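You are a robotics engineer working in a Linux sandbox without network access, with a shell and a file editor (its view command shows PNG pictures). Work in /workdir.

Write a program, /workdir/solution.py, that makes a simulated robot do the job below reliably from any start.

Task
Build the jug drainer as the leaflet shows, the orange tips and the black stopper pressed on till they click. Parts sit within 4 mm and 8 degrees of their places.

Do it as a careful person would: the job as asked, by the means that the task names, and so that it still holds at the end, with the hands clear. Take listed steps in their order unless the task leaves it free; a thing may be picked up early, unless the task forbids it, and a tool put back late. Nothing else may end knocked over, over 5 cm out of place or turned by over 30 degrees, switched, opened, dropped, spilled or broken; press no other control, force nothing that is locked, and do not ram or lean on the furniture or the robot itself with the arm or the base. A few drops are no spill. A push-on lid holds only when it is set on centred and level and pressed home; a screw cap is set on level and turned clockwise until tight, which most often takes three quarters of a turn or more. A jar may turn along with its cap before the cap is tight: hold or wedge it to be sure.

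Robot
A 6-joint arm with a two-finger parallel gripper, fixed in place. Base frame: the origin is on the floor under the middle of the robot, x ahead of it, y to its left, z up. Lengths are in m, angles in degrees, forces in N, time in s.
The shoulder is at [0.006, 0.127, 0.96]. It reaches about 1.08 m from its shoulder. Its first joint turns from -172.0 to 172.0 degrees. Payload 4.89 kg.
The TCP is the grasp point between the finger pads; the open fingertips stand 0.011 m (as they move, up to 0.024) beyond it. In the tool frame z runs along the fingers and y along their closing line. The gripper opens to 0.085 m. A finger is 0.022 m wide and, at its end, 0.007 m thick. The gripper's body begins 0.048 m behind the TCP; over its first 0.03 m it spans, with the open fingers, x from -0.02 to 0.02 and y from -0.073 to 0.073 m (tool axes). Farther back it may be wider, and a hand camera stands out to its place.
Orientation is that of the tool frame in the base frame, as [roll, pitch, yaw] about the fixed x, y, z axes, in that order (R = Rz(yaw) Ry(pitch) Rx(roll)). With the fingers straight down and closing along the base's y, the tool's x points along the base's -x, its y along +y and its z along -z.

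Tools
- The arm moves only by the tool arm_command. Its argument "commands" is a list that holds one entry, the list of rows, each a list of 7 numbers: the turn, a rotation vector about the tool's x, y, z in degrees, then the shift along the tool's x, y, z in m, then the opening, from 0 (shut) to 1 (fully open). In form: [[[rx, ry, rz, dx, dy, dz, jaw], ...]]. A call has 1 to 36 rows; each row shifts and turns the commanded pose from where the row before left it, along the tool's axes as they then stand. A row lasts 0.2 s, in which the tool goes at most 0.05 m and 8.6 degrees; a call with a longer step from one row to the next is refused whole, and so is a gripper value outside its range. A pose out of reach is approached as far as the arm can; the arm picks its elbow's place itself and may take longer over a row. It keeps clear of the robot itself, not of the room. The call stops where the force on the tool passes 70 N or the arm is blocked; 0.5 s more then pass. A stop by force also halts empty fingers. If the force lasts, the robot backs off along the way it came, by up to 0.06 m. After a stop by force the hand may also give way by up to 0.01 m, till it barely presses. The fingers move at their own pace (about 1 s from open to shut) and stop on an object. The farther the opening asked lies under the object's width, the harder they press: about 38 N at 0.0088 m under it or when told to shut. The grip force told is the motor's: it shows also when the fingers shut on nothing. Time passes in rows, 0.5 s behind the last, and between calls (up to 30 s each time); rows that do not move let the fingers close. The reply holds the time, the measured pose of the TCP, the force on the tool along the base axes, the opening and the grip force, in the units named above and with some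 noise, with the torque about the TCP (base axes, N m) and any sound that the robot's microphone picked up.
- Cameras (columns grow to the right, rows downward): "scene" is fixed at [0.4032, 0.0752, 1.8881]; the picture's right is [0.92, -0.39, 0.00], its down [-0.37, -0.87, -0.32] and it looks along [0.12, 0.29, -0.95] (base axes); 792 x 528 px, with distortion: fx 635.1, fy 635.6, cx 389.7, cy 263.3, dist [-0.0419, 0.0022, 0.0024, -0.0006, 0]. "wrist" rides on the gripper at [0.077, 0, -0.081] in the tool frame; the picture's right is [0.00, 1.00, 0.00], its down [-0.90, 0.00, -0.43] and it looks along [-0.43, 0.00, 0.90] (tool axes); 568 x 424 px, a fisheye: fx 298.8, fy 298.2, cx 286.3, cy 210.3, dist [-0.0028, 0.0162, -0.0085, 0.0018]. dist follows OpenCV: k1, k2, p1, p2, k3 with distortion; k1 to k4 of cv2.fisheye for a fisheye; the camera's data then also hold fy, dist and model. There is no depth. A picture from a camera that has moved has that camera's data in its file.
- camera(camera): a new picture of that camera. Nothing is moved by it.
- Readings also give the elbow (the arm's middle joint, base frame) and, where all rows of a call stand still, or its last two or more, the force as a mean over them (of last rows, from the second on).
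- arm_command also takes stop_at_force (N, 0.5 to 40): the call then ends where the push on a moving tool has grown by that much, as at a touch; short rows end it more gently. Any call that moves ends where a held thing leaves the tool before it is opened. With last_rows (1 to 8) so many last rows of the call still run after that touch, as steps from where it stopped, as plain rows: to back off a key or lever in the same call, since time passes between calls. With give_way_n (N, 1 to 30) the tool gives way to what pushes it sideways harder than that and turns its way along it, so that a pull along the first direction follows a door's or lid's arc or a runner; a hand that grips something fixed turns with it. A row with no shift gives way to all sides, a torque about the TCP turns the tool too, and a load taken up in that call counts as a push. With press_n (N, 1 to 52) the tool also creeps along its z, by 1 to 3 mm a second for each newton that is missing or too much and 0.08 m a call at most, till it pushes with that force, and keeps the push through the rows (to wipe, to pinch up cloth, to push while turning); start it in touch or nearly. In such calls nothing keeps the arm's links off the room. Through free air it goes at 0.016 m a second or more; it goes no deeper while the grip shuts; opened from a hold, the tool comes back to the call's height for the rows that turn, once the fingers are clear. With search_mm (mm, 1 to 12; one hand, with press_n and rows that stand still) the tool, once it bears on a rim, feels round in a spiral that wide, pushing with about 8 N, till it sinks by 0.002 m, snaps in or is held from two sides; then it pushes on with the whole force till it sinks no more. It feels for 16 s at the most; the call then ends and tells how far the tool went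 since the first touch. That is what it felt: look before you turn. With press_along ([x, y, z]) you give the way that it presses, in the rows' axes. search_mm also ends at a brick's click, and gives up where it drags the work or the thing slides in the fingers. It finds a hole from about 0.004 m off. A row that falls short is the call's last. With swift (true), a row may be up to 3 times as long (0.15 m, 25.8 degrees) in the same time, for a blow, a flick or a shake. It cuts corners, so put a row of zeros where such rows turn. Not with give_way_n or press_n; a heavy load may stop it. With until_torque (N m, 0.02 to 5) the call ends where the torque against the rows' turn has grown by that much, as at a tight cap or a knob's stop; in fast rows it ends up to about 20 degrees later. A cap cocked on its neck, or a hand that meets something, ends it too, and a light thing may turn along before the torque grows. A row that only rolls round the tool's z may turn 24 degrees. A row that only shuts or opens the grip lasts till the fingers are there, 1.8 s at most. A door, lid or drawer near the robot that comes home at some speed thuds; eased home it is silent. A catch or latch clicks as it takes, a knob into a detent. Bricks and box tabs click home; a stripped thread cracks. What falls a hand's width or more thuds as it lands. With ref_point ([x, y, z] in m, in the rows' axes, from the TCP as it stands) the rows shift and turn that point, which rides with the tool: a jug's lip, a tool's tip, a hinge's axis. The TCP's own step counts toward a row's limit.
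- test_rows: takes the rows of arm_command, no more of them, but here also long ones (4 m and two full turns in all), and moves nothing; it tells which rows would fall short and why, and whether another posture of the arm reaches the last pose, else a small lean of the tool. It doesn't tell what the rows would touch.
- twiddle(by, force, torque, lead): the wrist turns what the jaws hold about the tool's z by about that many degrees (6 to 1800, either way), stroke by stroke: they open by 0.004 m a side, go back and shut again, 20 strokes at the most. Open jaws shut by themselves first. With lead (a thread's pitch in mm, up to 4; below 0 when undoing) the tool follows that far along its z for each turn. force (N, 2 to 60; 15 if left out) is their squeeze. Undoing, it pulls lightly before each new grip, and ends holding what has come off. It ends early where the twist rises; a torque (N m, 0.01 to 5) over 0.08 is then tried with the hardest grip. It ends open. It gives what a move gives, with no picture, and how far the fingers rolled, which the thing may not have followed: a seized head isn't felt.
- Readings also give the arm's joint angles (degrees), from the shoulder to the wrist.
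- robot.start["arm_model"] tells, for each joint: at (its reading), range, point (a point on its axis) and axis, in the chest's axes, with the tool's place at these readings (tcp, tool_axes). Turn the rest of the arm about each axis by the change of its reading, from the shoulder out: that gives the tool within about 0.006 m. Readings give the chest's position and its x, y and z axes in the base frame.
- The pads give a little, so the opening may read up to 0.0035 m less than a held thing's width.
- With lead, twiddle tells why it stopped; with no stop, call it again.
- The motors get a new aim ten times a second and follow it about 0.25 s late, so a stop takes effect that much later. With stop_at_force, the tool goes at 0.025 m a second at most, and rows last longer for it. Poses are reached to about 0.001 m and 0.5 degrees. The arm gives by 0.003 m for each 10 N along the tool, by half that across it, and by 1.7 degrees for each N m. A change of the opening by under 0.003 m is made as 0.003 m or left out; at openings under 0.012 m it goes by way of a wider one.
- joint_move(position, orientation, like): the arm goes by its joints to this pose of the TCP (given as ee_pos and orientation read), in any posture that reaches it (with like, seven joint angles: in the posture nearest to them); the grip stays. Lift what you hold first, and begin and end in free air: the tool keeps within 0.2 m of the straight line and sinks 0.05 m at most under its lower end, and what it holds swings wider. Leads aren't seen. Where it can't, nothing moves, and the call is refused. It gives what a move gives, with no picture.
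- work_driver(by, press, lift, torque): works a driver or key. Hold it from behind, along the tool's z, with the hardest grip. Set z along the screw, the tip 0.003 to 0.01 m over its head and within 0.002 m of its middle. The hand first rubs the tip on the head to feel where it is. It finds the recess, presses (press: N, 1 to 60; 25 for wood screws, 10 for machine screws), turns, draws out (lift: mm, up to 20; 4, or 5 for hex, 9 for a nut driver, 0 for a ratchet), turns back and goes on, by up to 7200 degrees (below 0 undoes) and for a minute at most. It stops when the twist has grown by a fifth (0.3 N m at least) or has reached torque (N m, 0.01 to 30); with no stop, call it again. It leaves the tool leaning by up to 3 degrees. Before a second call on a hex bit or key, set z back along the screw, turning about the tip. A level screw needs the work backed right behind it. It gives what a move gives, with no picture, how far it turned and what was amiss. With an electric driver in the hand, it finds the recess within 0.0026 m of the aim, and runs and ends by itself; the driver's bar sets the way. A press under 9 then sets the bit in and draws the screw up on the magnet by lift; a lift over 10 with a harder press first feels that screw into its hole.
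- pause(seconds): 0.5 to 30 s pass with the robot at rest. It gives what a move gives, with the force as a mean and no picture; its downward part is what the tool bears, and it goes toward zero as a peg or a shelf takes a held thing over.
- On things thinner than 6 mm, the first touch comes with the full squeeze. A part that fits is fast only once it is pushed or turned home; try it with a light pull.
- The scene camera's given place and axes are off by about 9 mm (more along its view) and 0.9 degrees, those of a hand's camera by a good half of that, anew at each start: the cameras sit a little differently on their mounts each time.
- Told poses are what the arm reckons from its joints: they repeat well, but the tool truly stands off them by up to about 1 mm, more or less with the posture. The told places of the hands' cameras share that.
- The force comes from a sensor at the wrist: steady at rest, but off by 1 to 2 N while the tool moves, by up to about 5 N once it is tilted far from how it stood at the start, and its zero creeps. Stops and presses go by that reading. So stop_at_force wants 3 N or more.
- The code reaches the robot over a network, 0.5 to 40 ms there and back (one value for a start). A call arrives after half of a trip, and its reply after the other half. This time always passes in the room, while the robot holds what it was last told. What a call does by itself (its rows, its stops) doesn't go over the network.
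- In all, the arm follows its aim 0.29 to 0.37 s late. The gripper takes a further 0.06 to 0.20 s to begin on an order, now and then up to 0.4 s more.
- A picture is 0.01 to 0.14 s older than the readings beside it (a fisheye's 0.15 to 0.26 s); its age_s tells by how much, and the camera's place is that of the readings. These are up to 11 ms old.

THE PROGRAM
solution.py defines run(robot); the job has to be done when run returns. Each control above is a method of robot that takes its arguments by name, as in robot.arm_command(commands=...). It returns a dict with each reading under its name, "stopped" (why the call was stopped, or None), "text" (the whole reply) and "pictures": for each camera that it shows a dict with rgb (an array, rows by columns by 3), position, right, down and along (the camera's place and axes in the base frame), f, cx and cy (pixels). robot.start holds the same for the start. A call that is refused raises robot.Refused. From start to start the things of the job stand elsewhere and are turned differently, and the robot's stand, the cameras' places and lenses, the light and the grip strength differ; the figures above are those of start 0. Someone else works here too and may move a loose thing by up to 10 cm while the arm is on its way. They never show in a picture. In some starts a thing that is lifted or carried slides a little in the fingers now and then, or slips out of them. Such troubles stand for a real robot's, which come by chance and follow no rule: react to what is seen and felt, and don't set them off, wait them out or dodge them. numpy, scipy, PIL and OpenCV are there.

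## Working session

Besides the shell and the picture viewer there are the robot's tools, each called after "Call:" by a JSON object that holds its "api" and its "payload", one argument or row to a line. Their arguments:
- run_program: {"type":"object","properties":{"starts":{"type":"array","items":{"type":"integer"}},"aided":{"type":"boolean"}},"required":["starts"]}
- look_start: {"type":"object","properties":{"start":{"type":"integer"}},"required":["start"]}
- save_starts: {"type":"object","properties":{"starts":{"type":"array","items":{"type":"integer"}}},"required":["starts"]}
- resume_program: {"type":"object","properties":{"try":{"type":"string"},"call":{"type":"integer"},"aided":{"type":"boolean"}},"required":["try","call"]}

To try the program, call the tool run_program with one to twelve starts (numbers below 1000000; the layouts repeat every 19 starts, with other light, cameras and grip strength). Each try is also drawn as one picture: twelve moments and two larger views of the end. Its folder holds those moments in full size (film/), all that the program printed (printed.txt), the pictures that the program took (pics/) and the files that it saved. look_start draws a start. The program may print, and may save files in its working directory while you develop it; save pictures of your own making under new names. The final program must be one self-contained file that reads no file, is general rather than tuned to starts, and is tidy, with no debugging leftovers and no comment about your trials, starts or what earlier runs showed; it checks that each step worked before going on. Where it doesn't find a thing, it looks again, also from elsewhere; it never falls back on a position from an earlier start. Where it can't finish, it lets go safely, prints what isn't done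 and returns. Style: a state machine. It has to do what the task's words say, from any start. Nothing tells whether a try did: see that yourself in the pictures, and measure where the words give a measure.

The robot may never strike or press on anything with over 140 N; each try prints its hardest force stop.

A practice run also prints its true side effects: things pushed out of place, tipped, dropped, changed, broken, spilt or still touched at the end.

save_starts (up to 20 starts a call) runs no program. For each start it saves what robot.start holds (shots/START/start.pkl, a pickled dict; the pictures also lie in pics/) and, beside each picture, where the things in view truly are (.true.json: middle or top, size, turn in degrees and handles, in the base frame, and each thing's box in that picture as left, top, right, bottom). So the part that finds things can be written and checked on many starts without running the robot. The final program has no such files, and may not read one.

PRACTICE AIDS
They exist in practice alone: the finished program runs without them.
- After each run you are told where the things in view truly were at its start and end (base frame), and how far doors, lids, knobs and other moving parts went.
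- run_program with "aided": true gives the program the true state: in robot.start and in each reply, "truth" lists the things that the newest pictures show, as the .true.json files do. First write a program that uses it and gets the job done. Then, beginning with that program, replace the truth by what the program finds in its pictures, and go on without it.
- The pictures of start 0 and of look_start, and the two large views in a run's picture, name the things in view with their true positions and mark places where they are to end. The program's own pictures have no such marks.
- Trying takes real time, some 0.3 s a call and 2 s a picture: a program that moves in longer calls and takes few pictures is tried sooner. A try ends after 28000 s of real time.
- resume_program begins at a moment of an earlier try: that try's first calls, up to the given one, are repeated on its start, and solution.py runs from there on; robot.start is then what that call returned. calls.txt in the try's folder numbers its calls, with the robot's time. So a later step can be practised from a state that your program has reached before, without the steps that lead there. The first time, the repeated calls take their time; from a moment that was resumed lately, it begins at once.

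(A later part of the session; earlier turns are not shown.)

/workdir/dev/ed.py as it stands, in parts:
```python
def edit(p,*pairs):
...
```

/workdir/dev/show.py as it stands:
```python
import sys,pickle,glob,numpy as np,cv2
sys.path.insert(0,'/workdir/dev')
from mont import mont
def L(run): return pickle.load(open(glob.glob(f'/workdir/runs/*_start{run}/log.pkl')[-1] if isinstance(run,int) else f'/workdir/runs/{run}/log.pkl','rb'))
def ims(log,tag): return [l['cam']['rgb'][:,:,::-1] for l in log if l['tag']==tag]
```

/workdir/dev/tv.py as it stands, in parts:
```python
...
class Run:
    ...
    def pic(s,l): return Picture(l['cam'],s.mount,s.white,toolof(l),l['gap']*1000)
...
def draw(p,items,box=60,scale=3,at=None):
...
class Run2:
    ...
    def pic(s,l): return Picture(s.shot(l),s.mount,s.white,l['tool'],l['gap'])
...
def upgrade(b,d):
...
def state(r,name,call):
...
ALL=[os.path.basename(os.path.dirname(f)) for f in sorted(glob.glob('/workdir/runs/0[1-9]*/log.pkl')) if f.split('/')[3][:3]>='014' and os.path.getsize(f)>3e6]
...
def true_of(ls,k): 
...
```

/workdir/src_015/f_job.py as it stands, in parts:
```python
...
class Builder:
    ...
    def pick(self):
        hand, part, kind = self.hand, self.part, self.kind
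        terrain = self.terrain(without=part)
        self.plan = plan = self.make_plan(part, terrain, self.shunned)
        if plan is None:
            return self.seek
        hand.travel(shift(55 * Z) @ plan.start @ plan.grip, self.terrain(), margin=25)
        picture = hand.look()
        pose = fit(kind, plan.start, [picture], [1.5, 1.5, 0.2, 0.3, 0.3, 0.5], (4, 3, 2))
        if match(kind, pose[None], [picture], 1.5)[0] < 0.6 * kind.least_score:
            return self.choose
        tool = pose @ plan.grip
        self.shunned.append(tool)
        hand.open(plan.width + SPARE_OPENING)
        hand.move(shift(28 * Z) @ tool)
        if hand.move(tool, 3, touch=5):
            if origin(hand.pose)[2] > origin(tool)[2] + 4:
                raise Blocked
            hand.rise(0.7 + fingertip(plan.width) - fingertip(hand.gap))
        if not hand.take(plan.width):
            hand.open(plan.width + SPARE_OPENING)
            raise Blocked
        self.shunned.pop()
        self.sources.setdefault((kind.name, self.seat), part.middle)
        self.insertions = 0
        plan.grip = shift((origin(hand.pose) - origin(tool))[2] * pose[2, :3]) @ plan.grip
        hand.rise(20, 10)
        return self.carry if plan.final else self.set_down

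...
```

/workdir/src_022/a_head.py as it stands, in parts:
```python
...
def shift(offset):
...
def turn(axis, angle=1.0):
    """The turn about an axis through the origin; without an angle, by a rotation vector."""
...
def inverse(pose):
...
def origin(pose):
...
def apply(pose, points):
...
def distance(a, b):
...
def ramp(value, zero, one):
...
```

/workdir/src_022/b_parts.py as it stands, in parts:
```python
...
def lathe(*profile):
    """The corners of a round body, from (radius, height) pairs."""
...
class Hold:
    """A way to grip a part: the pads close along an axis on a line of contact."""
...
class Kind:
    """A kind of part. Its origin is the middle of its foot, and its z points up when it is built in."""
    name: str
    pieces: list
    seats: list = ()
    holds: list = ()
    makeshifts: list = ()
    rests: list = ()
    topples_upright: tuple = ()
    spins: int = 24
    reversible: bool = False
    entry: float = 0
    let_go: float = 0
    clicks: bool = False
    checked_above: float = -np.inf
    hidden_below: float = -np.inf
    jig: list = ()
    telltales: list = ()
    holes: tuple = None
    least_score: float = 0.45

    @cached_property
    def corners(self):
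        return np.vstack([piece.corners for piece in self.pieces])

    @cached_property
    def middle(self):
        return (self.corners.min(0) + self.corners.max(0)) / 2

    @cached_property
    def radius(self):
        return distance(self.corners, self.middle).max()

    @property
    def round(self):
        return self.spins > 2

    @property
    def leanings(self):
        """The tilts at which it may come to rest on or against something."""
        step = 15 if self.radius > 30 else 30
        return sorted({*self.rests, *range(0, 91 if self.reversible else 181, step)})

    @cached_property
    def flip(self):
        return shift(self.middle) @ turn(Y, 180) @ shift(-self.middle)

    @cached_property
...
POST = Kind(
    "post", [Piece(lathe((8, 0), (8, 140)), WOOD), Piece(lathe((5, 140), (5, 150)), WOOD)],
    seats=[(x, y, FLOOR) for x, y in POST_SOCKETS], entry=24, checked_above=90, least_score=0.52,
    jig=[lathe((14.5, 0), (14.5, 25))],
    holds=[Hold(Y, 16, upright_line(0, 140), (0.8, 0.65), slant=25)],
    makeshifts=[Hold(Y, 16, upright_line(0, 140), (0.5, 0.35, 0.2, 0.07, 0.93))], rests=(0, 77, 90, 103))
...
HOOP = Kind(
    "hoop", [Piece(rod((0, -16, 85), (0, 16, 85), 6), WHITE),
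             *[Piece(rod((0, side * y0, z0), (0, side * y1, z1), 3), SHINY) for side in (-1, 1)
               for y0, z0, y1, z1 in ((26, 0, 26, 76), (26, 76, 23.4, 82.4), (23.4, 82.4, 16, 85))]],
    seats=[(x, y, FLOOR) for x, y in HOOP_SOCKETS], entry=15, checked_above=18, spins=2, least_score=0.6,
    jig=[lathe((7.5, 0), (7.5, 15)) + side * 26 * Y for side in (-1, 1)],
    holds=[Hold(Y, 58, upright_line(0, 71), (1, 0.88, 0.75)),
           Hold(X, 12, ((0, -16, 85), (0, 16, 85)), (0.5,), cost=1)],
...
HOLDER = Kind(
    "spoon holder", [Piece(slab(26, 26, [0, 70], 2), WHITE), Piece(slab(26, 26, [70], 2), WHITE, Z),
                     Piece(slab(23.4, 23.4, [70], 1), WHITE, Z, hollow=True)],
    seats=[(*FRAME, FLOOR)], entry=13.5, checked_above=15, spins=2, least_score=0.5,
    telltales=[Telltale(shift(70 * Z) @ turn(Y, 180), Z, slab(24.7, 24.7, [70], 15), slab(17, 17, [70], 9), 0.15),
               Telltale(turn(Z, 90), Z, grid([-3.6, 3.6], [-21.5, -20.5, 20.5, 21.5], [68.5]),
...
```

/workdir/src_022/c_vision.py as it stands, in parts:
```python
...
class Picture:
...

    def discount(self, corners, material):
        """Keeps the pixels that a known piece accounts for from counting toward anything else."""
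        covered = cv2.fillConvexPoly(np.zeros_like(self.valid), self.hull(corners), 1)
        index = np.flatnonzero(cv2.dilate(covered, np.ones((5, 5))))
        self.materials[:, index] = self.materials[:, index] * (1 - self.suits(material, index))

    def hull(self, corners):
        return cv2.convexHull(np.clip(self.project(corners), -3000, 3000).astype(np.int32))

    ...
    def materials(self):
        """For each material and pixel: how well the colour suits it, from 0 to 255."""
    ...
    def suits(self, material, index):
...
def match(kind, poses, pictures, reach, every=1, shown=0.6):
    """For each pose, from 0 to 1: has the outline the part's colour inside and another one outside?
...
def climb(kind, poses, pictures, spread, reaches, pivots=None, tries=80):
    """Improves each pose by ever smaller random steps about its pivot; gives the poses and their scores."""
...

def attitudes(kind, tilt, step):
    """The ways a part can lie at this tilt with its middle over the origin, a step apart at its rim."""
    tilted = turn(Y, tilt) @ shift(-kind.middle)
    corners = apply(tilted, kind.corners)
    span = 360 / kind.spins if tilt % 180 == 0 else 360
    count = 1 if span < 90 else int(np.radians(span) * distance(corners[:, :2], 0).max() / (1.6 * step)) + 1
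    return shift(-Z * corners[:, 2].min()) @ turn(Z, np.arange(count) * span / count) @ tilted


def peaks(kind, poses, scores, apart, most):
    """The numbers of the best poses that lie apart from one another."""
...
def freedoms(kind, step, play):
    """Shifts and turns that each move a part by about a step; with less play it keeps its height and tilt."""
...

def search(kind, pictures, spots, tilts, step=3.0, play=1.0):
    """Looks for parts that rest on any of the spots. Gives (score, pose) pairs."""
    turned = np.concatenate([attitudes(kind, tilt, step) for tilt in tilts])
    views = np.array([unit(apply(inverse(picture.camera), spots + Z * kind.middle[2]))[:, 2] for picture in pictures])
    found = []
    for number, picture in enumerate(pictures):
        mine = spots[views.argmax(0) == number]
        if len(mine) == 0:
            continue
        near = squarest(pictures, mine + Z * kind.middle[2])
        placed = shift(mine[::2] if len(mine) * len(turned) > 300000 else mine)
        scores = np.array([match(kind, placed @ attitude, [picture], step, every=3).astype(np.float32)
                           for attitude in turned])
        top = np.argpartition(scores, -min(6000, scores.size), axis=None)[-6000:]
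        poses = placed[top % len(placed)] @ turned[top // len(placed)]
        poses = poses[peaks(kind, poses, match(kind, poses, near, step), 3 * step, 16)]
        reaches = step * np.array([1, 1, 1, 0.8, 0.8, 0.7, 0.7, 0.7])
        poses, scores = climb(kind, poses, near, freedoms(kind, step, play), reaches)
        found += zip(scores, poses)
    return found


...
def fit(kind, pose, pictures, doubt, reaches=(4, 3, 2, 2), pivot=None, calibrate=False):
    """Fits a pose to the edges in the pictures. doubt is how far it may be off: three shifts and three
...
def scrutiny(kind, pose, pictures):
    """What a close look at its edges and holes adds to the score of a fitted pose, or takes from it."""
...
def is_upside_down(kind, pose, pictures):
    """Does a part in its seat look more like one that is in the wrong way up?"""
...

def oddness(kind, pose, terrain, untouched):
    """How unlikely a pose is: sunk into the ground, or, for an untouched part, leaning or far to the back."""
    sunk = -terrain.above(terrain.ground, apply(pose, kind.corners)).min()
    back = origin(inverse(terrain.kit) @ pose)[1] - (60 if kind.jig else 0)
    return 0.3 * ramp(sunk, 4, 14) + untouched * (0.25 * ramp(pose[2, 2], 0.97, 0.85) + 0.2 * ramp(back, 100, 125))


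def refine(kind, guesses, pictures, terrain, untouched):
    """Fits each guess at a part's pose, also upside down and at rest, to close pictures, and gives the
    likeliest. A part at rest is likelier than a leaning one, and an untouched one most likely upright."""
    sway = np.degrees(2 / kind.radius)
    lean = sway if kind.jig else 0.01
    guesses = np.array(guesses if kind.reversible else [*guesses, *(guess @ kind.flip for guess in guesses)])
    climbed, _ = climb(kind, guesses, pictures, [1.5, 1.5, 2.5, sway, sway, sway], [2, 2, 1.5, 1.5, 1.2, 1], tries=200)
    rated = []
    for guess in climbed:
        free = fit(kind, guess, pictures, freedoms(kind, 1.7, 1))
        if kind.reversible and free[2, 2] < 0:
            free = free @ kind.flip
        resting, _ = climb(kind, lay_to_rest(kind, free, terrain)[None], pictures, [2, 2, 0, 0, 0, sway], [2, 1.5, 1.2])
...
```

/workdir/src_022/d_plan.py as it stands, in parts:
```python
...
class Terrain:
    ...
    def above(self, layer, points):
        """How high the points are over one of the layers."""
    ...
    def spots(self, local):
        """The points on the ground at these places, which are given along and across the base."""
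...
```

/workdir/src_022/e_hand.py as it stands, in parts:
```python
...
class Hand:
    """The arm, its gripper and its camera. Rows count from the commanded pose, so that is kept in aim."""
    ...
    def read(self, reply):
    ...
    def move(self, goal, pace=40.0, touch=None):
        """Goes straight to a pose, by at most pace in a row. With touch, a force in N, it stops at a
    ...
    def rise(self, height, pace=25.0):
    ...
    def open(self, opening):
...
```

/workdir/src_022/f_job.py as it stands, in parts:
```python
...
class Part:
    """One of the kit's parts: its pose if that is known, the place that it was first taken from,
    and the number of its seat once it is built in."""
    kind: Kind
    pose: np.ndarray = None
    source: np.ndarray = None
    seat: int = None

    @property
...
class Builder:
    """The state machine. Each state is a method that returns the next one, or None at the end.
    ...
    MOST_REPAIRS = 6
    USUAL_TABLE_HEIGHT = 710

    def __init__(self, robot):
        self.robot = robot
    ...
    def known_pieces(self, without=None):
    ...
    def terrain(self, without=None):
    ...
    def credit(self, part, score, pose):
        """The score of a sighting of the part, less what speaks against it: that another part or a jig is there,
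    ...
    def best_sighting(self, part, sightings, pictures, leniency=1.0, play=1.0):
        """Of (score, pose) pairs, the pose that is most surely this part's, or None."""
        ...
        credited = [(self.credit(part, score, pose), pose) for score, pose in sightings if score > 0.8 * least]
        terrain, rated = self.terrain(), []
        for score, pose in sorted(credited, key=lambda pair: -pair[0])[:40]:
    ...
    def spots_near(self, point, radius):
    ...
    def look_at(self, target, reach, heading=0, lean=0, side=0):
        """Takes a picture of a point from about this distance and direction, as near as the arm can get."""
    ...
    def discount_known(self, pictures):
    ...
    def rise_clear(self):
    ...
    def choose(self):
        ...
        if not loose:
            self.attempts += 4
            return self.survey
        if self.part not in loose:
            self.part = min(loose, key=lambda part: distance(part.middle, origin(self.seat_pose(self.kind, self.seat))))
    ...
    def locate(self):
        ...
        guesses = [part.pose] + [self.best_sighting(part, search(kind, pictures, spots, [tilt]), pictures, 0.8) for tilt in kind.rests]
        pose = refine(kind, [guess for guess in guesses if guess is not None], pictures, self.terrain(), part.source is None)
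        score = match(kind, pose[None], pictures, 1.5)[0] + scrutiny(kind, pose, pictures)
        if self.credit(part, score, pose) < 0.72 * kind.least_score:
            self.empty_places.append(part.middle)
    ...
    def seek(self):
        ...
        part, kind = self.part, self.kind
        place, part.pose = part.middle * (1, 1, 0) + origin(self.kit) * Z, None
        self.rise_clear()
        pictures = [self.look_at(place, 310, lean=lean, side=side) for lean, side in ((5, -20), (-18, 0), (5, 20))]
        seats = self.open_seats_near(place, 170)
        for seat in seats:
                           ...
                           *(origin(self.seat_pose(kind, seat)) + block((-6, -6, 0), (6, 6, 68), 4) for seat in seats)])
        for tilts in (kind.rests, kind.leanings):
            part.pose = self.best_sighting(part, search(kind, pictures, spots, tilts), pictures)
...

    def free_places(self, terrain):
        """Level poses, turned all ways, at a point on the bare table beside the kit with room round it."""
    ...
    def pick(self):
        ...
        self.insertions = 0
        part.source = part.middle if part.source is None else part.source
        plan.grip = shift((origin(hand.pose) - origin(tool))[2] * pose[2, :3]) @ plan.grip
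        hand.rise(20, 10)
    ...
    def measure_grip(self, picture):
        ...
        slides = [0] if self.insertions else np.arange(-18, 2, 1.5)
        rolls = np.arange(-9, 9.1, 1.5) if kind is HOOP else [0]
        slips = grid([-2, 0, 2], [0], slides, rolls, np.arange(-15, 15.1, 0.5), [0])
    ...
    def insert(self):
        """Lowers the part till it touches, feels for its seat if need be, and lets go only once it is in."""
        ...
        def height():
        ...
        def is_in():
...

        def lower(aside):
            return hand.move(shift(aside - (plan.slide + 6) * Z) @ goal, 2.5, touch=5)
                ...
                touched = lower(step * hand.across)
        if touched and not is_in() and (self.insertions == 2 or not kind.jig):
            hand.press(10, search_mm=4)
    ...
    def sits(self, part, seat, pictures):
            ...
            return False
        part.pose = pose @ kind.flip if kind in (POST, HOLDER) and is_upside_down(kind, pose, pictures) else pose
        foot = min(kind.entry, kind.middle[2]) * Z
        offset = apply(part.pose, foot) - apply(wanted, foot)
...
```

```bash
cd /workdir; export OMP_NUM_THREADS=1 OPENBLAS_NUM_THREADS=1; cp -r src src_023; python - <<'EOF'
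import sys;sys.path.insert(0,'dev')
from ed import edit
edit('src/c_vision.py',
('''def attitudes(kind, tilt, step):
    """The ways a part can lie at this tilt with its middle over the origin, a step apart at its rim."""
    tilted = turn(Y, tilt) @ shift(-kind.middle)
''','''def attitudes(kind, tilt, step, roll=0):
    """The ways a part can lie at this tilt with its middle over the origin, a step apart at its rim."""
    tilted = turn(Y, tilt) @ turn(Z, roll) @ shift(-kind.middle)
'''),
('''def search(kind, pictures, spots, tilts, step=3.0, play=1.0):''','''def search(kind, pictures, spots, tilts, step=3.0, play=1.0, rolls=(0,)):'''),
('''attitudes(kind, tilt, step) for tilt in tilts])''','''attitudes(kind, tilt, step, roll) for tilt, roll in product(tilts, rolls)])'''),
(('def oddness(','def refine('),'''def overhang(kind, pose, terrain):
    """How far the part's middle lies outside all the points at which it is borne."""
    points = apply(pose, kind.surface)
    heights = terrain.above(terrain.padded, points)
    borne = cv2.convexHull(points[heights <= max(8, heights.min()), :2].astype(np.float32))
    return -cv2.pointPolygonTest(borne, apply(pose, kind.middle)[:2].tolist(), True)


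def oddness(kind, pose, terrain, untouched):
    """How unlikely a pose is: sunk into the ground, about to topple, or, for an untouched part,
    leaning or far to the back."""
    sunk = -terrain.above(terrain.ground, apply(pose, kind.corners)).min()
    back = origin(inverse(terrain.kit) @ pose)[1] - (60 if kind.jig else 0)
    return (0.3 * ramp(sunk, 4, 14) + 0.3 * ramp(overhang(kind, pose, terrain), 3, 12)
            + untouched * (0.25 * ramp(pose[2, 2], 0.97, 0.85) + 0.2 * ramp(back, 100, 125)))


'''))
edit('src/f_job.py',
(('        for tilts in (kind.rests, kind.leanings):','    def free_places'),'''        sightings = search(kind, pictures, spots, kind.rests)
        part.pose = self.best_sighting(part, sightings, pictures, 1.15)
        if part.pose is None:
            sightings += search(kind, pictures, spots, kind.leanings)
            sightings += [] if kind.round else search(kind, pictures, spots, [75, 90, 105], rolls=range(30, 180, 30))
            part.pose = self.best_sighting(part, sightings, pictures)
        return self.survey if part.pose is None else self.choose

'''))
EOF
(time python dev/t48.py 0 a) 2>&1 | tail -4 & python dev/t48.py 1 a; wait; cat /tmp/a_?.txt | grep -E '<<<<|NOT' | grep -v "stopper.*None"; cat /tmp/a_?.txt | wc -l
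```

```text
real	3m2.311s
user	2m58.173s
sys	0m1.532s
015_start21 270 orange tip [ 87. 114.  18.] tilt 21 /163 err 9 2s <<<<
015_start21 729 orange tip [-157.   58.   37.] tilt 176 /0 err 6 1s <<<<
015_start21 1639 drain disc [58. 86. 60.] tilt 159 /0 err 2077 3s <<<<
015_start23 1283 drain disc NOT FOUND; truth [([-1819.0, 937.0, -698.0], 132)] from [ 69. -58. 136.] 5s
015_start24 1174 drain disc [185. -60.  28.] tilt 122 /42 err 17 2s <<<<
015_start25 482 hoop [-73. -54.  37.] tilt 104 /113 err 6 2s <<<<
015_start26 756 drain disc [283. -36.  11.] tilt 154 /21 err 19 2s <<<<
017_start46 283 orange tip [-177.  122.    6.] tilt 172 /96 err 6 2s <<<<
020_start50 628 hoop [ 93. -36.  32.] tilt 98 /111 err 7 2s <<<<
023_start61 600 spoon holder [ 86. -47.  69.] tilt 13 /0 err 6 0s <<<<
023_start63 349 hoop NOT FOUND; truth [([362.0, -71.0, 53.0], 0), ([302.0, -70.0, 53.0], 0), ([154.0, 82.0, 14.0], 90)] from [157. -65. 103.] 20s
023_start63 462 hoop NOT FOUND; truth [([-125.0, -51.0, 49.0], 54), ([-158.0, -54.0, 64.0], 5), ([154.0, 82.0, 14.0], 90)] from [-118.  -55.  102.] 21s
023_start67 404 hoop NOT FOUND; truth [([350.0, -76.0, 53.0], 0), ([290.0, -73.0, 53.0], 0), ([-214.0, 161.0, 5.0], 89)] from [-157.  -54.   78.] 21s
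148
```

```bash
cd /workdir; export OMP_NUM_THREADS=1 OPENBLAS_NUM_THREADS=1; cat > dev/t49.py <<'EOF'
exec(open('/workdir/dev/tv.py').read())
r=Run2('023_start63');ims=[]
for call,c,tilt in((349,(154,82,14),88),(462,(-125,-51,49),54)):
  for mode in('none','discount','mask','mask0'):
    ls=[l for l in r.log if l['tag']=='seek' and call<l['call']][:3];b=state(r,'seek',call);ps=[r.pic(l) for l in ls];k=b.kind;part=b.part;part.pose=None
    if mode=='discount': b.discount_known(ps)
    if mode[:4]=='mask':
        for corners,m in b.known_pieces():
            for p in ps:
                cov=cv2.fillConvexPoly(np.zeros_like(p.valid),p.hull(corners),1);p.valid[(cv2.dilate(cov,np.ones((5,5))) if mode=='mask' else cov)>0]=0
    m=apply(b.kit,c);A=attitudes(k,tilt,2);A=shift(m)@shift(-apply(A,k.middle))@A
    P,s=climb(k,A,ps,[1,1,1,2,2,2],[3,2.5,2,2]);T=P[s.argmax()];T2=fit(k,T,ps,freedoms(k,1.7,1))
    print(call,mode,'%.2f'%s.max(),[round(float(match(k,T[None],[p],2)[0]),2) for p in ps],'scr %.2f odd %.2f credit %.2f'%(scrutiny(k,T2,ps),oddness(k,T2,b.terrain(),False),b.credit(part,s.max(),T)),apply(inverse(b.kit),apply(T,k.middle)))
    if mode=='mask': ims.append(np.hstack([draw(p,[(k,T2)],box=70,scale=3) for p in ps]))
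cv2.imwrite('/workdir/view/a.png',np.vstack(ims))
EOF
python dev/t49.py
```

```text
349 none 0.58 [0.57, 0.55, 0.62] scr -0.20 odd 0.00 credit 0.47 [152.64  81.2   15.22]
349 discount 0.49 [0.62, 0.52, 0.33] scr -0.13 odd 0.12 credit 0.27 [154.37  79.49  12.89]
349 mask 0.64 [0.72, 0.61, 0.28] scr 0.01 odd 0.04 credit 0.60 [150.75  81.67  12.38]
349 mask0 0.62 [0.67, 0.6, 0.6] scr -0.05 odd 0.16 credit 0.39 [153.01  80.03  14.45]
462 none 0.81 [0.85, 0.81, 0.77] scr 0.06 odd 0.00 credit 0.81 [-124.28  -50.22   48.1 ]
462 discount 0.63 [0.75, 0.56, 0.58] scr 0.02 odd 0.00 credit 0.63 [-124.59  -50.35   48.14]
462 mask 0.84 [0.87, 0.83, 0.75] scr 0.10 odd 0.00 credit 0.84 [-123.99  -50.24   48.16]
462 mask0 0.84 [0.86, 0.82, 0.83] scr 0.08 odd 0.00 credit 0.84 [-123.9   -50.41   48.4 ]
```

View /workdir/view/a.png

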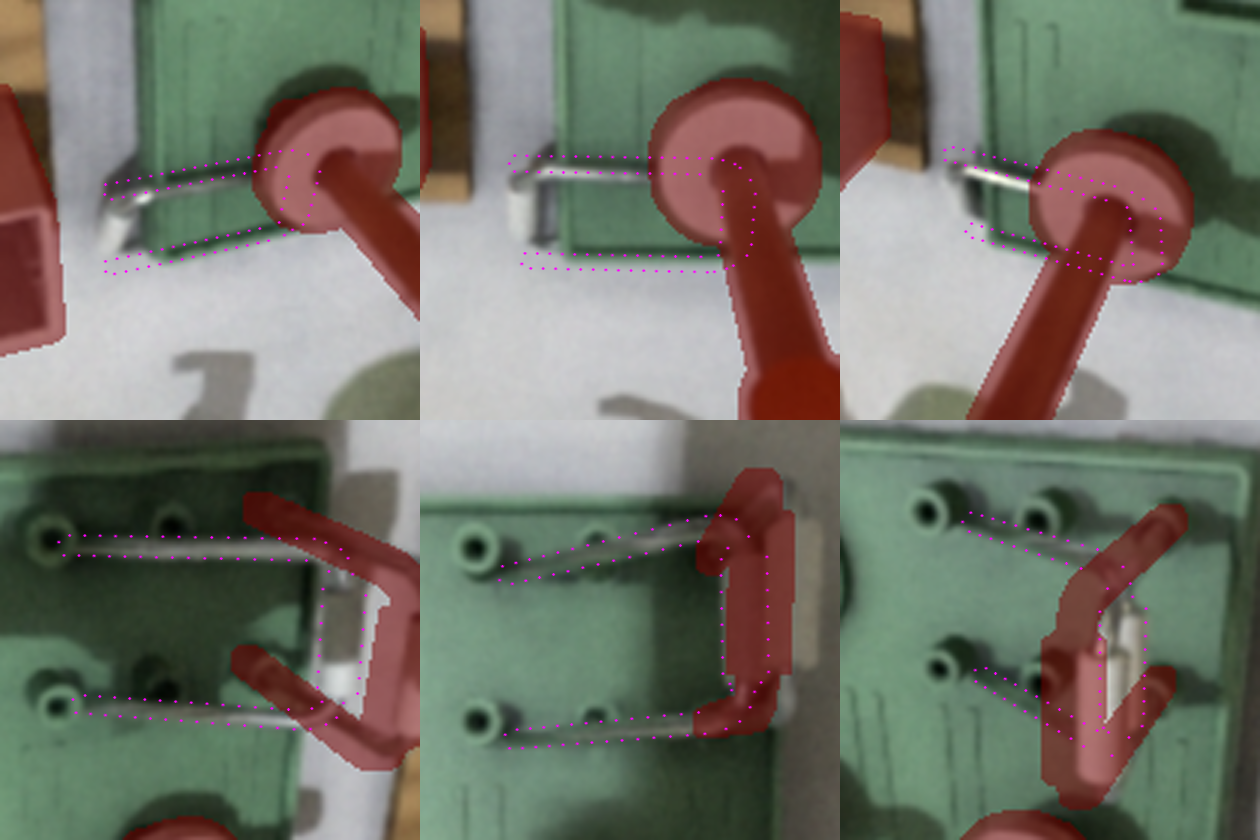

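```bash
cd /workdir; export OMP_NUM_THREADS=1 OPENBLAS_NUM_THREADS=1; python - <<'EOF'
import sys;sys.path.insert(0,'dev')
from ed import edit
edit('src/c_vision.py',
(('    def discount(','    def hull('),'''    def discount(self, corners, material):
        """Keeps the pixels that a known piece accounts for from counting toward anything else."""
        covered = cv2.fillConvexPoly(np.zeros_like(self.valid), self.hull(corners), 1)
        index = np.flatnonzero(cv2.dilate(covered, np.ones((5, 5))))
        self.valid.ravel()[index[self.suits(material, index) > 0.5]] = 0

'''))
EOF
(time python dev/t48.py 0 b) 2>&1 | tail -4 & python dev/t48.py 1 b; wait; cat /tmp/b_?.txt | grep -E '<<<<|NOT' | grep -v "stopper.*None"; cat /tmp/b_?.txt | wc -l; cat dev/t15.py
```

```text
real	3m24.344s
user	3m19.732s
sys	0m1.519s
015_start21 270 orange tip [ 87. 114.  18.] tilt 21 /163 err 9 2s <<<<
015_start21 729 orange tip [-157.   58.   37.] tilt 176 /0 err 6 1s <<<<
015_start21 949 hoop [-89. -35.  26.] tilt 89 /99 err 7 3s <<<<
015_start21 1639 drain disc [57. 88. 58.] tilt 166 /0 err 2074 2s <<<<
015_start23 1283 drain disc NOT FOUND; truth [([-1819.0, 937.0, -698.0], 132)] from [ 69. -58. 136.] 6s
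015_start24 1174 drain disc [189. -49.  11.] tilt 145 /42 err 16 2s <<<<
015_start25 482 hoop [-73. -53.  34.] tilt 101 /113 err 9 3s <<<<
015_start26 756 drain disc [283. -36.  11.] tilt 154 /21 err 19 2s <<<<
017_start46 283 orange tip [-177.  123.    5.] tilt 168 /96 err 7 2s <<<<
020_start50 628 hoop [ 93. -36.  31.] tilt 96 /111 err 8 3s <<<<
023_start61 600 spoon holder [ 86. -47.  69.] tilt 13 /0 err 6 0s <<<<
023_start63 349 hoop [151.  64.  38.] tilt 53 /90 err 30 25s <<<<
023_start63 462 hoop [-22.  70.  21.] tilt 89 /54 err 161 3s <<<<
023_start67 404 hoop [-33.  62.  46.] tilt 89 /89 err 211 27s <<<<
148
exec(open('/workdir/dev/tv.py').read())
def calib(name):
    r=Run2(name);s=[l for l in r.log if l['tag']=='state' and l['name']=='calibrate'][0];ls=at(r,'calibrate',0)[:8];sv=r.tagged('survey')
    if len(ls)<8 or name<'021': ls=ls[:4]+[sv[i] for i in(6,5,3,2)]
    b=Builder.__new__(Builder);b.hand=Hand.__new__(Hand);upgrade(b,s['snap'])
    ps=[Picture(r.shot(l),np.eye(4),r.white,l['tool'],l['gap']) for l in ls];it=iter(ps*3);b.look_at=lambda *a,**k:next(it)
    t0=time.time();n=b.calibrate().__name__;d=inverse(r.mount)@b.hand.mount
    o='%s %s base %s mount %s %s a %.2f %.0fs'%(name,n,origin(inverse(r.base)@b.base).round(1),origin(d).round(1),rotation_vector(np.eye(4),d).round(1),agreement(BASE,b.base,ps),time.time()-t0)
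    r.mount=b.hand.mount;ls=sv[:10];it=(r.pic(l) for l in ls);b.rise_clear=lambda:0;b.parts=[Part(k) for k in LEAFLET_ORDER for _ in k.seats];b.surveys=0;b.jigs=[];t0=time.time();b.survey();bad=[]
    for p in b.parts:
        C=true_of(ls,p.kind)
        if p.pose is None: bad.append(p.kind.name+' missing')
        elif C and min(distance(p.middle,np.array(t['centre'])*1000) for t in C)>8: bad.append('%s %.0f'%(p.kind.name,min(distance(p.middle,np.array(t['centre'])*1000) for t in C)))
    print(o,'%.0fs'%(time.time()-t0),bad,flush=True)
for n in ALL[int(sys.argv[1])::2] if len(sys.argv[1])==1 else sys.argv[1:]: calib(n)
```

```bash
cd /workdir; export OMP_NUM_THREADS=1 OPENBLAS_NUM_THREADS=1; python - <<'EOF'
import sys;sys.path.insert(0,'dev')
from ed import edit
edit('src/c_vision.py',
("        self.valid.ravel()[index[self.suits(material, index) > 0.5]] = 0\n","        self.materials[:, index] = self.materials[:, index] * (1 - self.suits(material, index))\n"))
edit('src/b_parts.py',("step = 15 if self.radius > 30 else 30","step = 10 if self.radius > 40 else 15 if self.radius > 30 else 30"))
EOF
cat > dev/t50.py <<'EOF'
exec(open('/workdir/dev/tv.py').read())
r=Run2('023_start63');call=462;c=(-125,-51,49)
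ls=[l for l in r.log if l['tag']=='seek' and call<l['call']][:3];b=state(r,'seek',call);ps=[r.pic(l) for l in ls];k=b.kind;part=b.part;place=part.middle;part.pose=None
b.discount_known(ps);spots=b.spots_near(place,170);spots = np.vstack([spots, spots[spots[:, 2] > origin(b.kit)[2] + 15] + 13 * Z])
for tl in([50],[60],[40,50,60],k.leanings):
    t0=time.time();S=search(k,ps,spots,tl);S.sort(key=lambda s:-s[0])
    print(tl,len(S),'%.0fs'%(time.time()-t0),[(i,round(s,2)) for i,(s,p) in enumerate(S) if distance(apply(p,k.middle),apply(b.kit,c))<8],[round(s[0],2) for s in S[:5]])
    p=b.best_sighting(part,S,ps);print(p is not None and apply(inverse(b.kit),apply(p,k.middle)))
EOF
python dev/t50.py
```

```text
[50] 48 2s [(0, np.float64(0.64)), (1, np.float64(0.6))] [np.float64(0.64), np.float64(0.6), np.float64(0.59), np.float64(0.59), np.float64(0.59)]
[-125.16  -51.09   48.6 ]
[60] 48 1s [(0, np.float64(0.65)), (1, np.float64(0.63)), (2, np.float64(0.62)), (9, np.float64(0.55))] [np.float64(0.65), np.float64(0.63), np.float64(0.62), np.float64(0.61), np.float64(0.61)]
[-122.62  -52.85   49.96]
[40, 50, 60] 48 3s [(0, np.float64(0.65)), (2, np.float64(0.64)), (3, np.float64(0.64)), (6, np.float64(0.62))] [np.float64(0.65), np.float64(0.64), np.float64(0.64), np.float64(0.64), np.float64(0.63)]
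[-122.17  -52.92   49.83]
[0, 10, 20, 30, 40, 50, 60, 70, 80, 88, 90, 100, 110, 120, 130, 140, 150, 160, 170, 180] 48 12s [(4, np.float64(0.62)), (6, np.float64(0.62))] [np.float64(0.67), np.float64(0.64), np.float64(0.63), np.float64(0.62), np.float64(0.62)]
False
```

```bash
cd /workdir; export OMP_NUM_THREADS=1 OPENBLAS_NUM_THREADS=1; python - <<'EOF'
import sys;sys.path.insert(0,'dev')
from ed import edit
edit('src/b_parts.py',(('    @property\n    def leanings','    @cached_property\n    def flip'),'''    @property
    def leanings(self):
        """The tilts and rolls at which it may come to rest on or against something."""
        tilts = range(0, 91 if self.reversible else 181, 15 if self.radius > 30 else 30)
        return [*product(tilts, [0]), *product([] if self.round else [75, 90, 105], range(30, 180, 30))]

'''))
edit('src/c_vision.py',("play=1.0, rolls=(0,)):","play=1.0, roll=0):"),("for tilt, roll in product(tilts, rolls)])","for tilt in tilts])"))
edit('src/f_job.py',
(('            sightings += search(kind, pictures, spots, kind.leanings)','            part.pose = self.best_sighting(part, sightings, pictures)\n        return self.survey if'),
'''            for tilt, roll in kind.leanings:
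                sightings += search(kind, pictures, spots, [tilt], roll=roll)
'''))
EOF
(time python dev/t48.py 0 c) 2>&1 | tail -4 & python dev/t48.py 1 c; wait; cat /tmp/c_?.txt | grep -E '<<<<|NOT' | grep -v "stopper.*None"; cat /tmp/c_?.txt | wc -l
```

```text
real	3m35.737s
user	3m29.533s
sys	0m1.660s
015_start21 270 orange tip [ 87. 114.  18.] tilt 21 /163 err 9 2s <<<<
015_start21 729 orange tip [-157.   58.   37.] tilt 176 /0 err 6 1s <<<<
015_start21 1639 drain disc [58. 86. 60.] tilt 159 /0 err 2077 3s <<<<
015_start23 1283 drain disc NOT FOUND; truth [([-1819.0, 937.0, -698.0], 132)] from [ 69. -58. 136.] 10s
015_start24 1174 drain disc [185. -60.  28.] tilt 122 /42 err 17 2s <<<<
015_start25 482 hoop [-73. -54.  37.] tilt 104 /113 err 6 3s <<<<
015_start26 756 drain disc [283. -36.  11.] tilt 154 /21 err 19 2s <<<<
017_start46 283 orange tip [-177.  122.    6.] tilt 172 /96 err 6 2s <<<<
020_start50 628 hoop [ 93. -36.  32.] tilt 98 /111 err 7 3s <<<<
023_start61 600 spoon holder [ 86. -47.  69.] tilt 13 /0 err 6 0s <<<<
023_start63 349 hoop NOT FOUND; truth [([362.0, -71.0, 53.0], 0), ([302.0, -70.0, 53.0], 0), ([154.0, 82.0, 14.0], 90)] from [157. -65. 103.] 37s
023_start67 404 hoop [-213.   93.   33.] tilt 130 /89 err 73 39s <<<<
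148
```

```bash
cd /workdir; export OMP_NUM_THREADS=1 OPENBLAS_NUM_THREADS=1; python - <<'EOF'
import sys;sys.path.insert(0,'dev')
from ed import edit
edit('src/f_job.py',
('''    """One of the kit's parts: its pose if that is known, the place that it was first taken from,
    and the number of its seat once it is built in."""''','''    """One of the kit's parts: its pose if that is known, the place that it was first taken from,
    the place where it went missing, and the number of its seat once it is built in."""'''),
('''    source: np.ndarray = None
''','''    source: np.ndarray = None
    lost_at: np.ndarray = None
'''),
('''            self.attempts += 4
            return self.survey
''','''            self.attempts += 3
            self.part = next((part for part in self.parts if part.kind is self.kind and part.lost_at is not None), None)
            return self.seek if self.part else self.survey
'''),
('''        score = match(kind, pose[None], pictures, 1.5)[0] + scrutiny(kind, pose, pictures)
''','''        score = match(kind, pose[None], pictures, 1.5)[0] + scrutiny(kind, pose, pictures) - oddness(kind, pose, terrain)
'''),
('''        pose = refine(kind, [guess for guess in guesses if guess is not None], pictures, self.terrain(), part.source is None)
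''','''        terrain = self.terrain(without=part)
        pose = refine(kind, [guess for guess in guesses if guess is not None], pictures, terrain, part.source is None)
'''),
("terrain, rated = self.terrain(), []","terrain, rated = self.terrain(without=part), []"),
('''        place, part.pose = part.middle * (1, 1, 0) + origin(self.kit) * Z, None
        self.rise_clear()
        pictures = [self.look_at(place, 310, lean=lean, side=side) for lean, side in ((5, -20), (-18, 0), (5, 20))]
''','''        if part.pose is None:
            place, heading = part.lost_at, 50 * (-1) ** self.surveys
        else:
            place, heading = part.middle * (1, 1, 0) + origin(self.kit) * Z, 0
        part.pose, part.lost_at = None, place if part.lost_at is None else part.lost_at
        self.rise_clear()
        pictures = [self.look_at(place, 310, heading, lean, side) for lean, side in ((5, -20), (-18, 0), (5, 20))]
'''),
('''        part.source = part.middle if part.source is None else part.source
        plan.grip = shift(''','''        part.source, part.lost_at = part.middle if part.source is None else part.source, None
        plan.grip = shift('''),
('''        rated = []
        for number in [*peaks(kind, poses, scores, 1.2, 20), doubts.argmin()]:
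            pose = fit(kind, poses[number], [picture], [0.3, 0.1, 0.5, 0.5, 1.1, 0.1], (2, 2, 2), pivot)
''','''        rated, twist = [], 3 if kind is HOOP and (self.part.tilt > 20 or self.insertions) else 0.1
        for number in [*peaks(kind, poses, scores, 1.2, 20), doubts.argmin()]:
            pose = fit(kind, poses[number], [picture], [0.3, 0.1, 0.5, 0.5, 1.1, twist], (2, 2, 2), pivot)
'''),
(('        def lower(aside):','        if touched and not is_in() and (self.insertions == 2'),'''        def lower(aim):
            return hand.move(shift(-(plan.slide + 6) * Z) @ aim, 2.5, touch=5)

        touched = lower(goal)
        touch = height()
        for step, twist in self.HOPS if kind.jig and self.insertions == 1 else ():
            if touched and not is_in():
                aim = shift(step * hand.across) @ plan.end @ turn(Z, twist) @ plan.grip
                hand.rise(4)
                hand.move(shift((touch + 3) * Z) @ aim)
                touched = lower(aim)
'''),
('''    USUAL_TABLE_HEIGHT = 710
''','''    USUAL_TABLE_HEIGHT = 710
    HOPS = (2, 0), (-2, 0), (0, 3), (0, -3), (4.5, 0), (-4.5, 0)
'''))
edit('src/c_vision.py',("def oddness(kind, pose, terrain, untouched):","def oddness(kind, pose, terrain, untouched=False):"))
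EOF
cat dev/t11.py; grep -n "lost_at" src/*.py
```

```text
# replay locate / verify / inspect perception on logged pictures
exec(open('/workdir/dev/tv.py').read())
def tru(ls,k,near):
    c=[t for l in ls for t in l['truth'] or [] if NAMES.get(t['name']) is k]
    if not c: return None
    return min(c,key=lambda t:distance(np.array(t['centre'])*1000,near))
def rep(k,part,ls):
    t=tru(ls,k,part.middle)
    return 'tilt %.0f'%angle_between(part.pose[:3,2],Z)+('/%d err %s'%(t['tilt'],(part.middle-np.array(t['centre'])*1000).round(1)) if t else '')
def bad(k,part,ls):
    t=tru(ls,k,part.middle);a=angle_between(part.pose[:3,2],Z)
    return not t or distance(part.middle,np.array(t['centre'])*1000)>1.8 or min(abs(a-t['tilt']),abs(180-a-t['tilt']) if k.reversible else 99)>3
mode=sys.argv[1]
for name in sys.argv[2:]:
    r=Run2(name);S=[l for l in r.log if l['tag']=='state'];sc={}
    for s,n in zip(S,S[1:]+[dict(call=1e9)]):
        if s['name']!=mode: continue
        ls=[l for l in r.log if l['tag']==mode and s['call']<l['call']<=n['call']];b=state(r,mode,s['call']);ps=[r.pic(l) for l in ls]
        if not ps: continue
        b.look_closely=lambda part:ps;k=b.kind
        if mode=='inspect':
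            print(name,[(p.kind.name,b.sits(p,p.seat,ps[:3]),match(p.kind.crown,p.pose[None],ps[:3],1.5).round(2)[0],rep(p.kind,p,ls)) for p in b.parts if p.seat is not None and (p.kind is not POST)]);continue
        nxt=getattr(b,mode)().__name__;sh=k if mode=='locate' else k.crown;m=match(sh,b.part.pose[None],ps,1.5)[0];a=agreement(sh,b.part.pose,ps)
        if bad(k,b.part,ls) or (nxt!='pick' if mode=='locate' else b.part.seat is None): print(name,s['call'],k.name,nxt,b.part.seat,rep(k,b.part,ls),'m %.2f a %.2f'%(m,a),flush=True) if mode=='locate' or b.part.seat is None or (tru(ls,k,b.part.middle) or {}).get('tilt',0)%180>6 else 0
        else: sc.setdefault(k.name,[]).append(100*likeness(sh,b.part.pose,ps))
    if sc: print(name,' '.join(k+' %d'%min(v) for k,v in sc.items()),flush=True)
src/f_job.py:10:    lost_at: np.ndarray = None
src/f_job.py:234:            self.part = next((part for part in self.parts if part.kind is self.kind and part.lost_at is not None), None)
src/f_job.py:268:            place, heading = part.lost_at, 50 * (-1) ** self.surveys
src/f_job.py:271:        part.pose, part.lost_at = None, place if part.lost_at is None else part.lost_at
src/f_job.py:359:        part.source, part.lost_at = part.middle if part.source is None else part.source, None
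```

```bash
cd /workdir; export OMP_NUM_THREADS=1 OPENBLAS_NUM_THREADS=1; python - <<'EOF'
import sys;sys.path.insert(0,'dev')
from ed import edit
edit('src/f_job.py',
('''            self.part = next((part for part in self.parts if part.kind is self.kind and part.lost_at is not None), None)
''','''            missing = [part for part in self.parts if part.kind is self.kind and part.pose is None]
            self.part = next((part for part in missing if part.lost_at is not None), None)
'''))
EOF
cat > dev/t51.py <<'EOF'
exec(open('/workdir/dev/tv.py').read())
for name in ALL[int(sys.argv[1])::2]:
    r=Run2(name);S=[l for l in r.log if l['tag']=='state']
    for s,n in zip(S,S[1:]):
        if s['name']!='locate' or n['name']!='pick': continue
        b=Builder.__new__(Builder);b.hand=Hand.__new__(Hand);upgrade(b,n['snap']);p=b.part;k=p.kind
        o=oddness(k,p.pose,b.terrain(without=p))
        if o>0.03:
            ls=[l for l in r.log if l['tag']=='locate' and s['call']<l['call']<=n['call']];T=true_of(ls,k);ps=[r.pic(l) for l in ls]
            t=T and min(T,key=lambda t:distance(p.middle,np.array(t['centre'])*1000))
            sc=match(k,p.pose[None],ps,1.5)[0]+scrutiny(k,p.pose,ps)
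            print(name,s['call'],k.name,'odd %.2f score %.2f least %.2f tilt %.0f'%(o,sc,.72*k.least_score,p.tilt),t and 'true %d err %.0f'%(t['tilt'],distance(p.middle,np.array(t['centre'])*1000)),flush=True)
EOF
python dev/t51.py 0 > /tmp/o0 & python dev/t51.py 1 > /tmp/o1; wait; sort /tmp/o0 /tmp/o1
```

```text
015_start20 1007 stopper odd 0.25 score 1.25 least 0.47 tilt 89 []
015_start20 1020 stopper odd 0.24 score 1.26 least 0.47 tilt 89 []
015_start20 1033 stopper odd 0.25 score 1.23 least 0.47 tilt 89 []
015_start20 1046 stopper odd 0.24 score 1.24 least 0.47 tilt 89 []
015_start20 1059 stopper odd 0.24 score 1.26 least 0.47 tilt 89 []
015_start20 1072 stopper odd 0.26 score 1.26 least 0.47 tilt 89 []
015_start20 1085 stopper odd 0.24 score 1.27 least 0.47 tilt 89 []
015_start20 1099 drain disc odd 0.15 score 1.27 least 0.32 tilt 0 true 0 err 1
015_start20 112 post odd 0.30 score 0.33 least 0.37 tilt 75 true 105 err 39
015_start20 1336 spoon holder odd 0.30 score 0.61 least 0.36 tilt 90 true 90 err 1
015_start20 1366 spoon holder odd 0.30 score 0.39 least 0.36 tilt 90 true 90 err 1
015_start20 1418 spoon holder odd 0.24 score 0.99 least 0.36 tilt 0 true 0 err 1
015_start20 143 post odd 0.30 score 0.94 least 0.37 tilt 105 true 105 err 1
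015_start20 1450 spoon holder odd 0.24 score 0.90 least 0.36 tilt 19 true 19 err 1
015_start20 1478 spoon holder odd 0.24 score 0.92 least 0.36 tilt 20 true 20 err 1
015_start20 1519 spoon holder odd 0.23 score 0.90 least 0.36 tilt 19 true 19 err 1
015_start20 1547 spoon holder odd 0.24 score 0.96 least 0.36 tilt 19 true 19 err 1
015_start20 1573 spoon holder odd 0.24 score 0.98 least 0.36 tilt 19 true 19 err 1
015_start20 1599 spoon holder odd 0.24 score 0.96 least 0.36 tilt 0 true 0 err 1
015_start20 1640 spoon holder odd 0.25 score 0.94 least 0.36 tilt 19 true 19 err 0
015_start20 218 post odd 0.30 score 0.91 least 0.37 tilt 105 true 105 err 0
015_start20 329 collar odd 0.30 score 1.14 least 0.40 tilt 0 true 0 err 1
015_start20 357 orange tip odd 0.30 score 1.21 least 0.32 tilt 0 true 0 err 1
015_start20 695 hoop odd 0.04 score 0.25 least 0.43 tilt 118 true 3 err 63
015_start20 970 stopper odd 0.25 score 1.30 least 0.47 tilt 89 []
015_start20 981 stopper odd 0.24 score 1.28 least 0.47 tilt 89 []
015_start20 994 stopper odd 0.24 score 1.26 least 0.47 tilt 89 []
015_start21 1623 drain disc odd 0.11 score 0.93 least 0.32 tilt 2 true 0 err 4
015_start21 1776 drain disc odd 0.05 score 0.11 least 0.32 tilt 36 true 0 err 1727
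015_start21 696 orange tip odd 0.30 score -0.13 least 0.32 tilt 3 true 180 err 8
015_start21 708 orange tip odd 0.28 score -0.15 least 0.32 tilt 2 true 180 err 6
015_start21 750 orange tip odd 0.14 score 0.07 least 0.32 tilt 3 true 0 err 3
015_start21 829 orange tip odd 0.15 score 0.09 least 0.32 tilt 30 true 63 err 10
015_start24 1197 drain disc odd 0.30 score 0.35 least 0.32 tilt 129 true 42 err 16
015_start24 1329 drain disc odd 0.22 score 0.34 least 0.32 tilt 129 true 42 err 15
017_start42 378 hoop odd 0.30 score 0.53 least 0.43 tilt 89 true 89 err 7
017_start43 1004 divider odd 0.09 score 0.57 least 0.27 tilt 6 true 8 err 6
017_start43 332 hoop odd 0.10 score 0.59 least 0.43 tilt 88 true 89 err 8
017_start43 348 hoop odd 0.30 score 0.80 least 0.43 tilt 89 true 89 err 4
020_start47 414 drain disc odd 0.30 score 0.45 least 0.32 tilt 101 true 0 err 212
020_start47 433 drain disc odd 0.30 score 0.31 least 0.32 tilt 99 true 0 err 212
020_start47 456 drain disc odd 0.30 score 0.27 least 0.32 tilt 116 true 0 err 212
020_start47 480 drain disc odd 0.30 score 0.11 least 0.32 tilt 25 true 0 err 218
020_start51 450 hoop odd 0.30 score 0.35 least 0.43 tilt 15 true 5 err 33
020_start51 456 hoop odd 0.14 score 0.31 least 0.43 tilt 166 true 5 err 32
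020_start51 462 hoop odd 0.14 score 0.32 least 0.43 tilt 167 true 5 err 32
020_start51 468 hoop odd 0.03 score 0.37 least 0.43 tilt 170 true 5 err 31
020_start51 488 hoop odd 0.11 score 0.37 least 0.43 tilt 167 true 5 err 31
020_start51 494 hoop odd 0.10 score 0.33 least 0.43 tilt 168 true 5 err 31
020_start51 952 spoon holder odd 0.30 score 0.61 least 0.36 tilt 92 true 90 err 187
020_start51 959 spoon holder odd 0.30 score 0.32 least 0.36 tilt 90 true 90 err 188
020_start51 969 spoon holder odd 0.30 score 0.23 least 0.36 tilt 92 true 90 err 188
020_start52 1064 hoop odd 0.30 score 0.46 least 0.43 tilt 14 true 0 err 643
020_start52 1072 hoop odd 0.30 score 0.52 least 0.43 tilt 15 true 0 err 645
020_start52 1097 hoop odd 0.30 score 0.45 least 0.43 tilt 8 true 0 err 643
023_start62 589 divider odd 0.09 score 0.29 least 0.27 tilt 11 true 100 err 42
023_start63 556 hoop odd 0.30 score 0.58 least 0.43 tilt 145 true 90 err 433
023_start63 590 hoop odd 0.30 score 0.57 least 0.43 tilt 33 true 90 err 459
023_start63 613 hoop odd 0.30 score 0.62 least 0.43 tilt 28 true 90 err 463
023_start63 659 hoop odd 0.30 score 0.47 least 0.43 tilt 30 true 90 err 488
023_start63 703 hoop odd 0.03 score 0.46 least 0.43 tilt 166 true 90 err 468
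023_start67 752 hoop odd 0.20 score 0.68 least 0.43 tilt 94 true 105 err 11
```

```bash
cd /workdir; export OMP_NUM_THREADS=1 OPENBLAS_NUM_THREADS=1; python - <<'EOF'
import sys;sys.path.insert(0,'dev')
from ed import edit
edit('src/b_parts.py',
(('    name: str\n','    @cached_property\n    def corners'),'''    name: str
    pieces: list
    seats: list = ()                  # its places in the base's frame, in the order in which they are filled
    entry: float = 0                  # how far over its seat it begins to engage
    let_go: float = 0                 # how far over its seat the fingers let go of it
    clicks: bool = False              # it has to be pressed on
    holds: list = ()                  # grips by which it can be built in
    makeshifts: list = ()             # grips that serve only to move it
    wobbles: bool = False             # it can roll and twist between the pads
    rests: list = ()                  # tilts at which it rests on level ground
    topples_upright: tuple = ()       # tilts from which it comes to stand when it is let go
    jig: list = ()                    # the stand that it is laid out in
    spins: int = 24                   # in how many turns about its z it looks the same
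    reversible: bool = False          # it is the same upside down
    fits_upside_down: bool = False    # it goes into its seat the wrong way up, too
    telltales: list = ()
    holes: tuple = None               # the number, radius and height of its ring of holes
    checked_above: float = -np.inf    # the height from which it shows when it is built in
    hidden_below: float = -np.inf     # the height from which its outline counts
    least_score: float = 0.45         # how well a picture has to match it

'''),
("entry=24, checked_above=90, least_score=0.52,\n    jig=[lathe((14.5, 0), (14.5, 25))],","entry=24, checked_above=90, least_score=0.52,\n    jig=[lathe((14.5, 0), (14.5, 25))], fits_upside_down=True,"),
("for side in (-1, 1)],\n    holds=[Hold(Y, 58","for side in (-1, 1)], wobbles=True,\n    holds=[Hold(Y, 58"),
("entry=13.5, checked_above=15, spins=2, least_score=0.5,","entry=13.5, checked_above=15, spins=2, fits_upside_down=True, least_score=0.5,"),
)
edit('src/f_job.py',("if kind is HOOP else [0]","if kind.wobbles else [0]"),("3 if kind is HOOP and (","3 if kind.wobbles and ("),
("        part.pose = pose @ kind.flip if kind in (POST, HOLDER) and is_upside_down(kind, pose, pictures) else pose\n",
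"        part.pose = pose @ kind.flip if kind.fits_upside_down and is_upside_down(kind, pose, pictures) else pose\n"))
EOF
dev/mk.sh final; awk 'length>120{print FILENAME":"FNR": "length": "$0}' src/*.py
```

```text
src/c_vision.py:326: 122:     return shift(middle - terrain.above(terrain.ground, middle) * Z) @ turn(Z, heading) @ attitudes(kind, tilt, np.inf)[0]
src/c_vision.py:390: 123:     return max((settle_base(pose, pictures) for pose in (base, *guesses)), key=lambda pose: likeness(BASE, pose, pictures))
src/d_plan.py:132: 127:         room, near, doubtful = (np.minimum(self.above(layer, body).min(-1, initial=99), self.arm_clearance(poses[left], layer))
src/d_plan.py:164: 124:     poses = (shift(start + aim[:, None] * (end - start)) @ frame(0 * Z, np.c_[np.cross(hold.axis, ahead), hold.axis, ahead])
src/d_plan.py:188: 126:     return sum(3 * ((distance(origin(tools), origin(tool)) < 15) & (distance(tools[..., :3, :3], tool[:3, :3]).max(-1) < 0.3))
src/e_hand.py:55: 124:         effort = np.cumsum([0] + [max(distance(origin(a), origin(b)) / pace, distance(rotation_vector(a, b), 0) / 7.5, 1e-6)
src/f_job.py:63: 128:         return [(apply(part.pose if part.seat is None else self.seat_pose(part.kind, part.seat), piece.corners), piece.material)
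src/f_job.py:67: 124:         return Terrain(self.kit, self.boards, self.base, self.jigs + [corners for corners, _ in self.known_pieces(without)])
src/f_job.py:104: 124:                 rated.append((score + scrutiny(kind, pose, near) - oddness(kind, pose, terrain, part.source is None), pose))
src/f_job.py:251: 135:         guesses = [part.pose] + [self.best_sighting(part, search(kind, pictures, spots, [tilt]), pictures, 0.8) for tilt in kind.rests]
src/f_job.py:254: 121:         score = match(kind, pose[None], pictures, 1.5)[0] + scrutiny(kind, pose, pictures) - oddness(kind, pose, terrain)
src/f_job.py:299: 125:         return shift(points[(crowding + distance(points, origin(self.kit)) / 100).argmin()]) @ turn(Z, np.arange(0, 360, 30))
src/f_job.py:367: 124:         self.hand.travel(pose @ self.plan.grip, self.terrain(without=self.part), load, margin=22 + 25 * min(self.blocks, 3))
src/f_job.py:415: 126:             return hand.clicked or height() < 4 or height() + plan.slide < (rim - 1.7 if kind.clicks else min(0.55 * rim, 22))
src/f_job.py:543: 135:         hand.move(shift(np.clip(550 - distance(outward, 0), -60, 60) * unit(outward) * high + (25 if high else 45) * Z) @ hand.aim, 10)
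src/f_job.py:559: 125:             if not self.sits(replace(part), part.seat, pictures) and not self.sits(part, part.seat, self.look_closely(part)):
```

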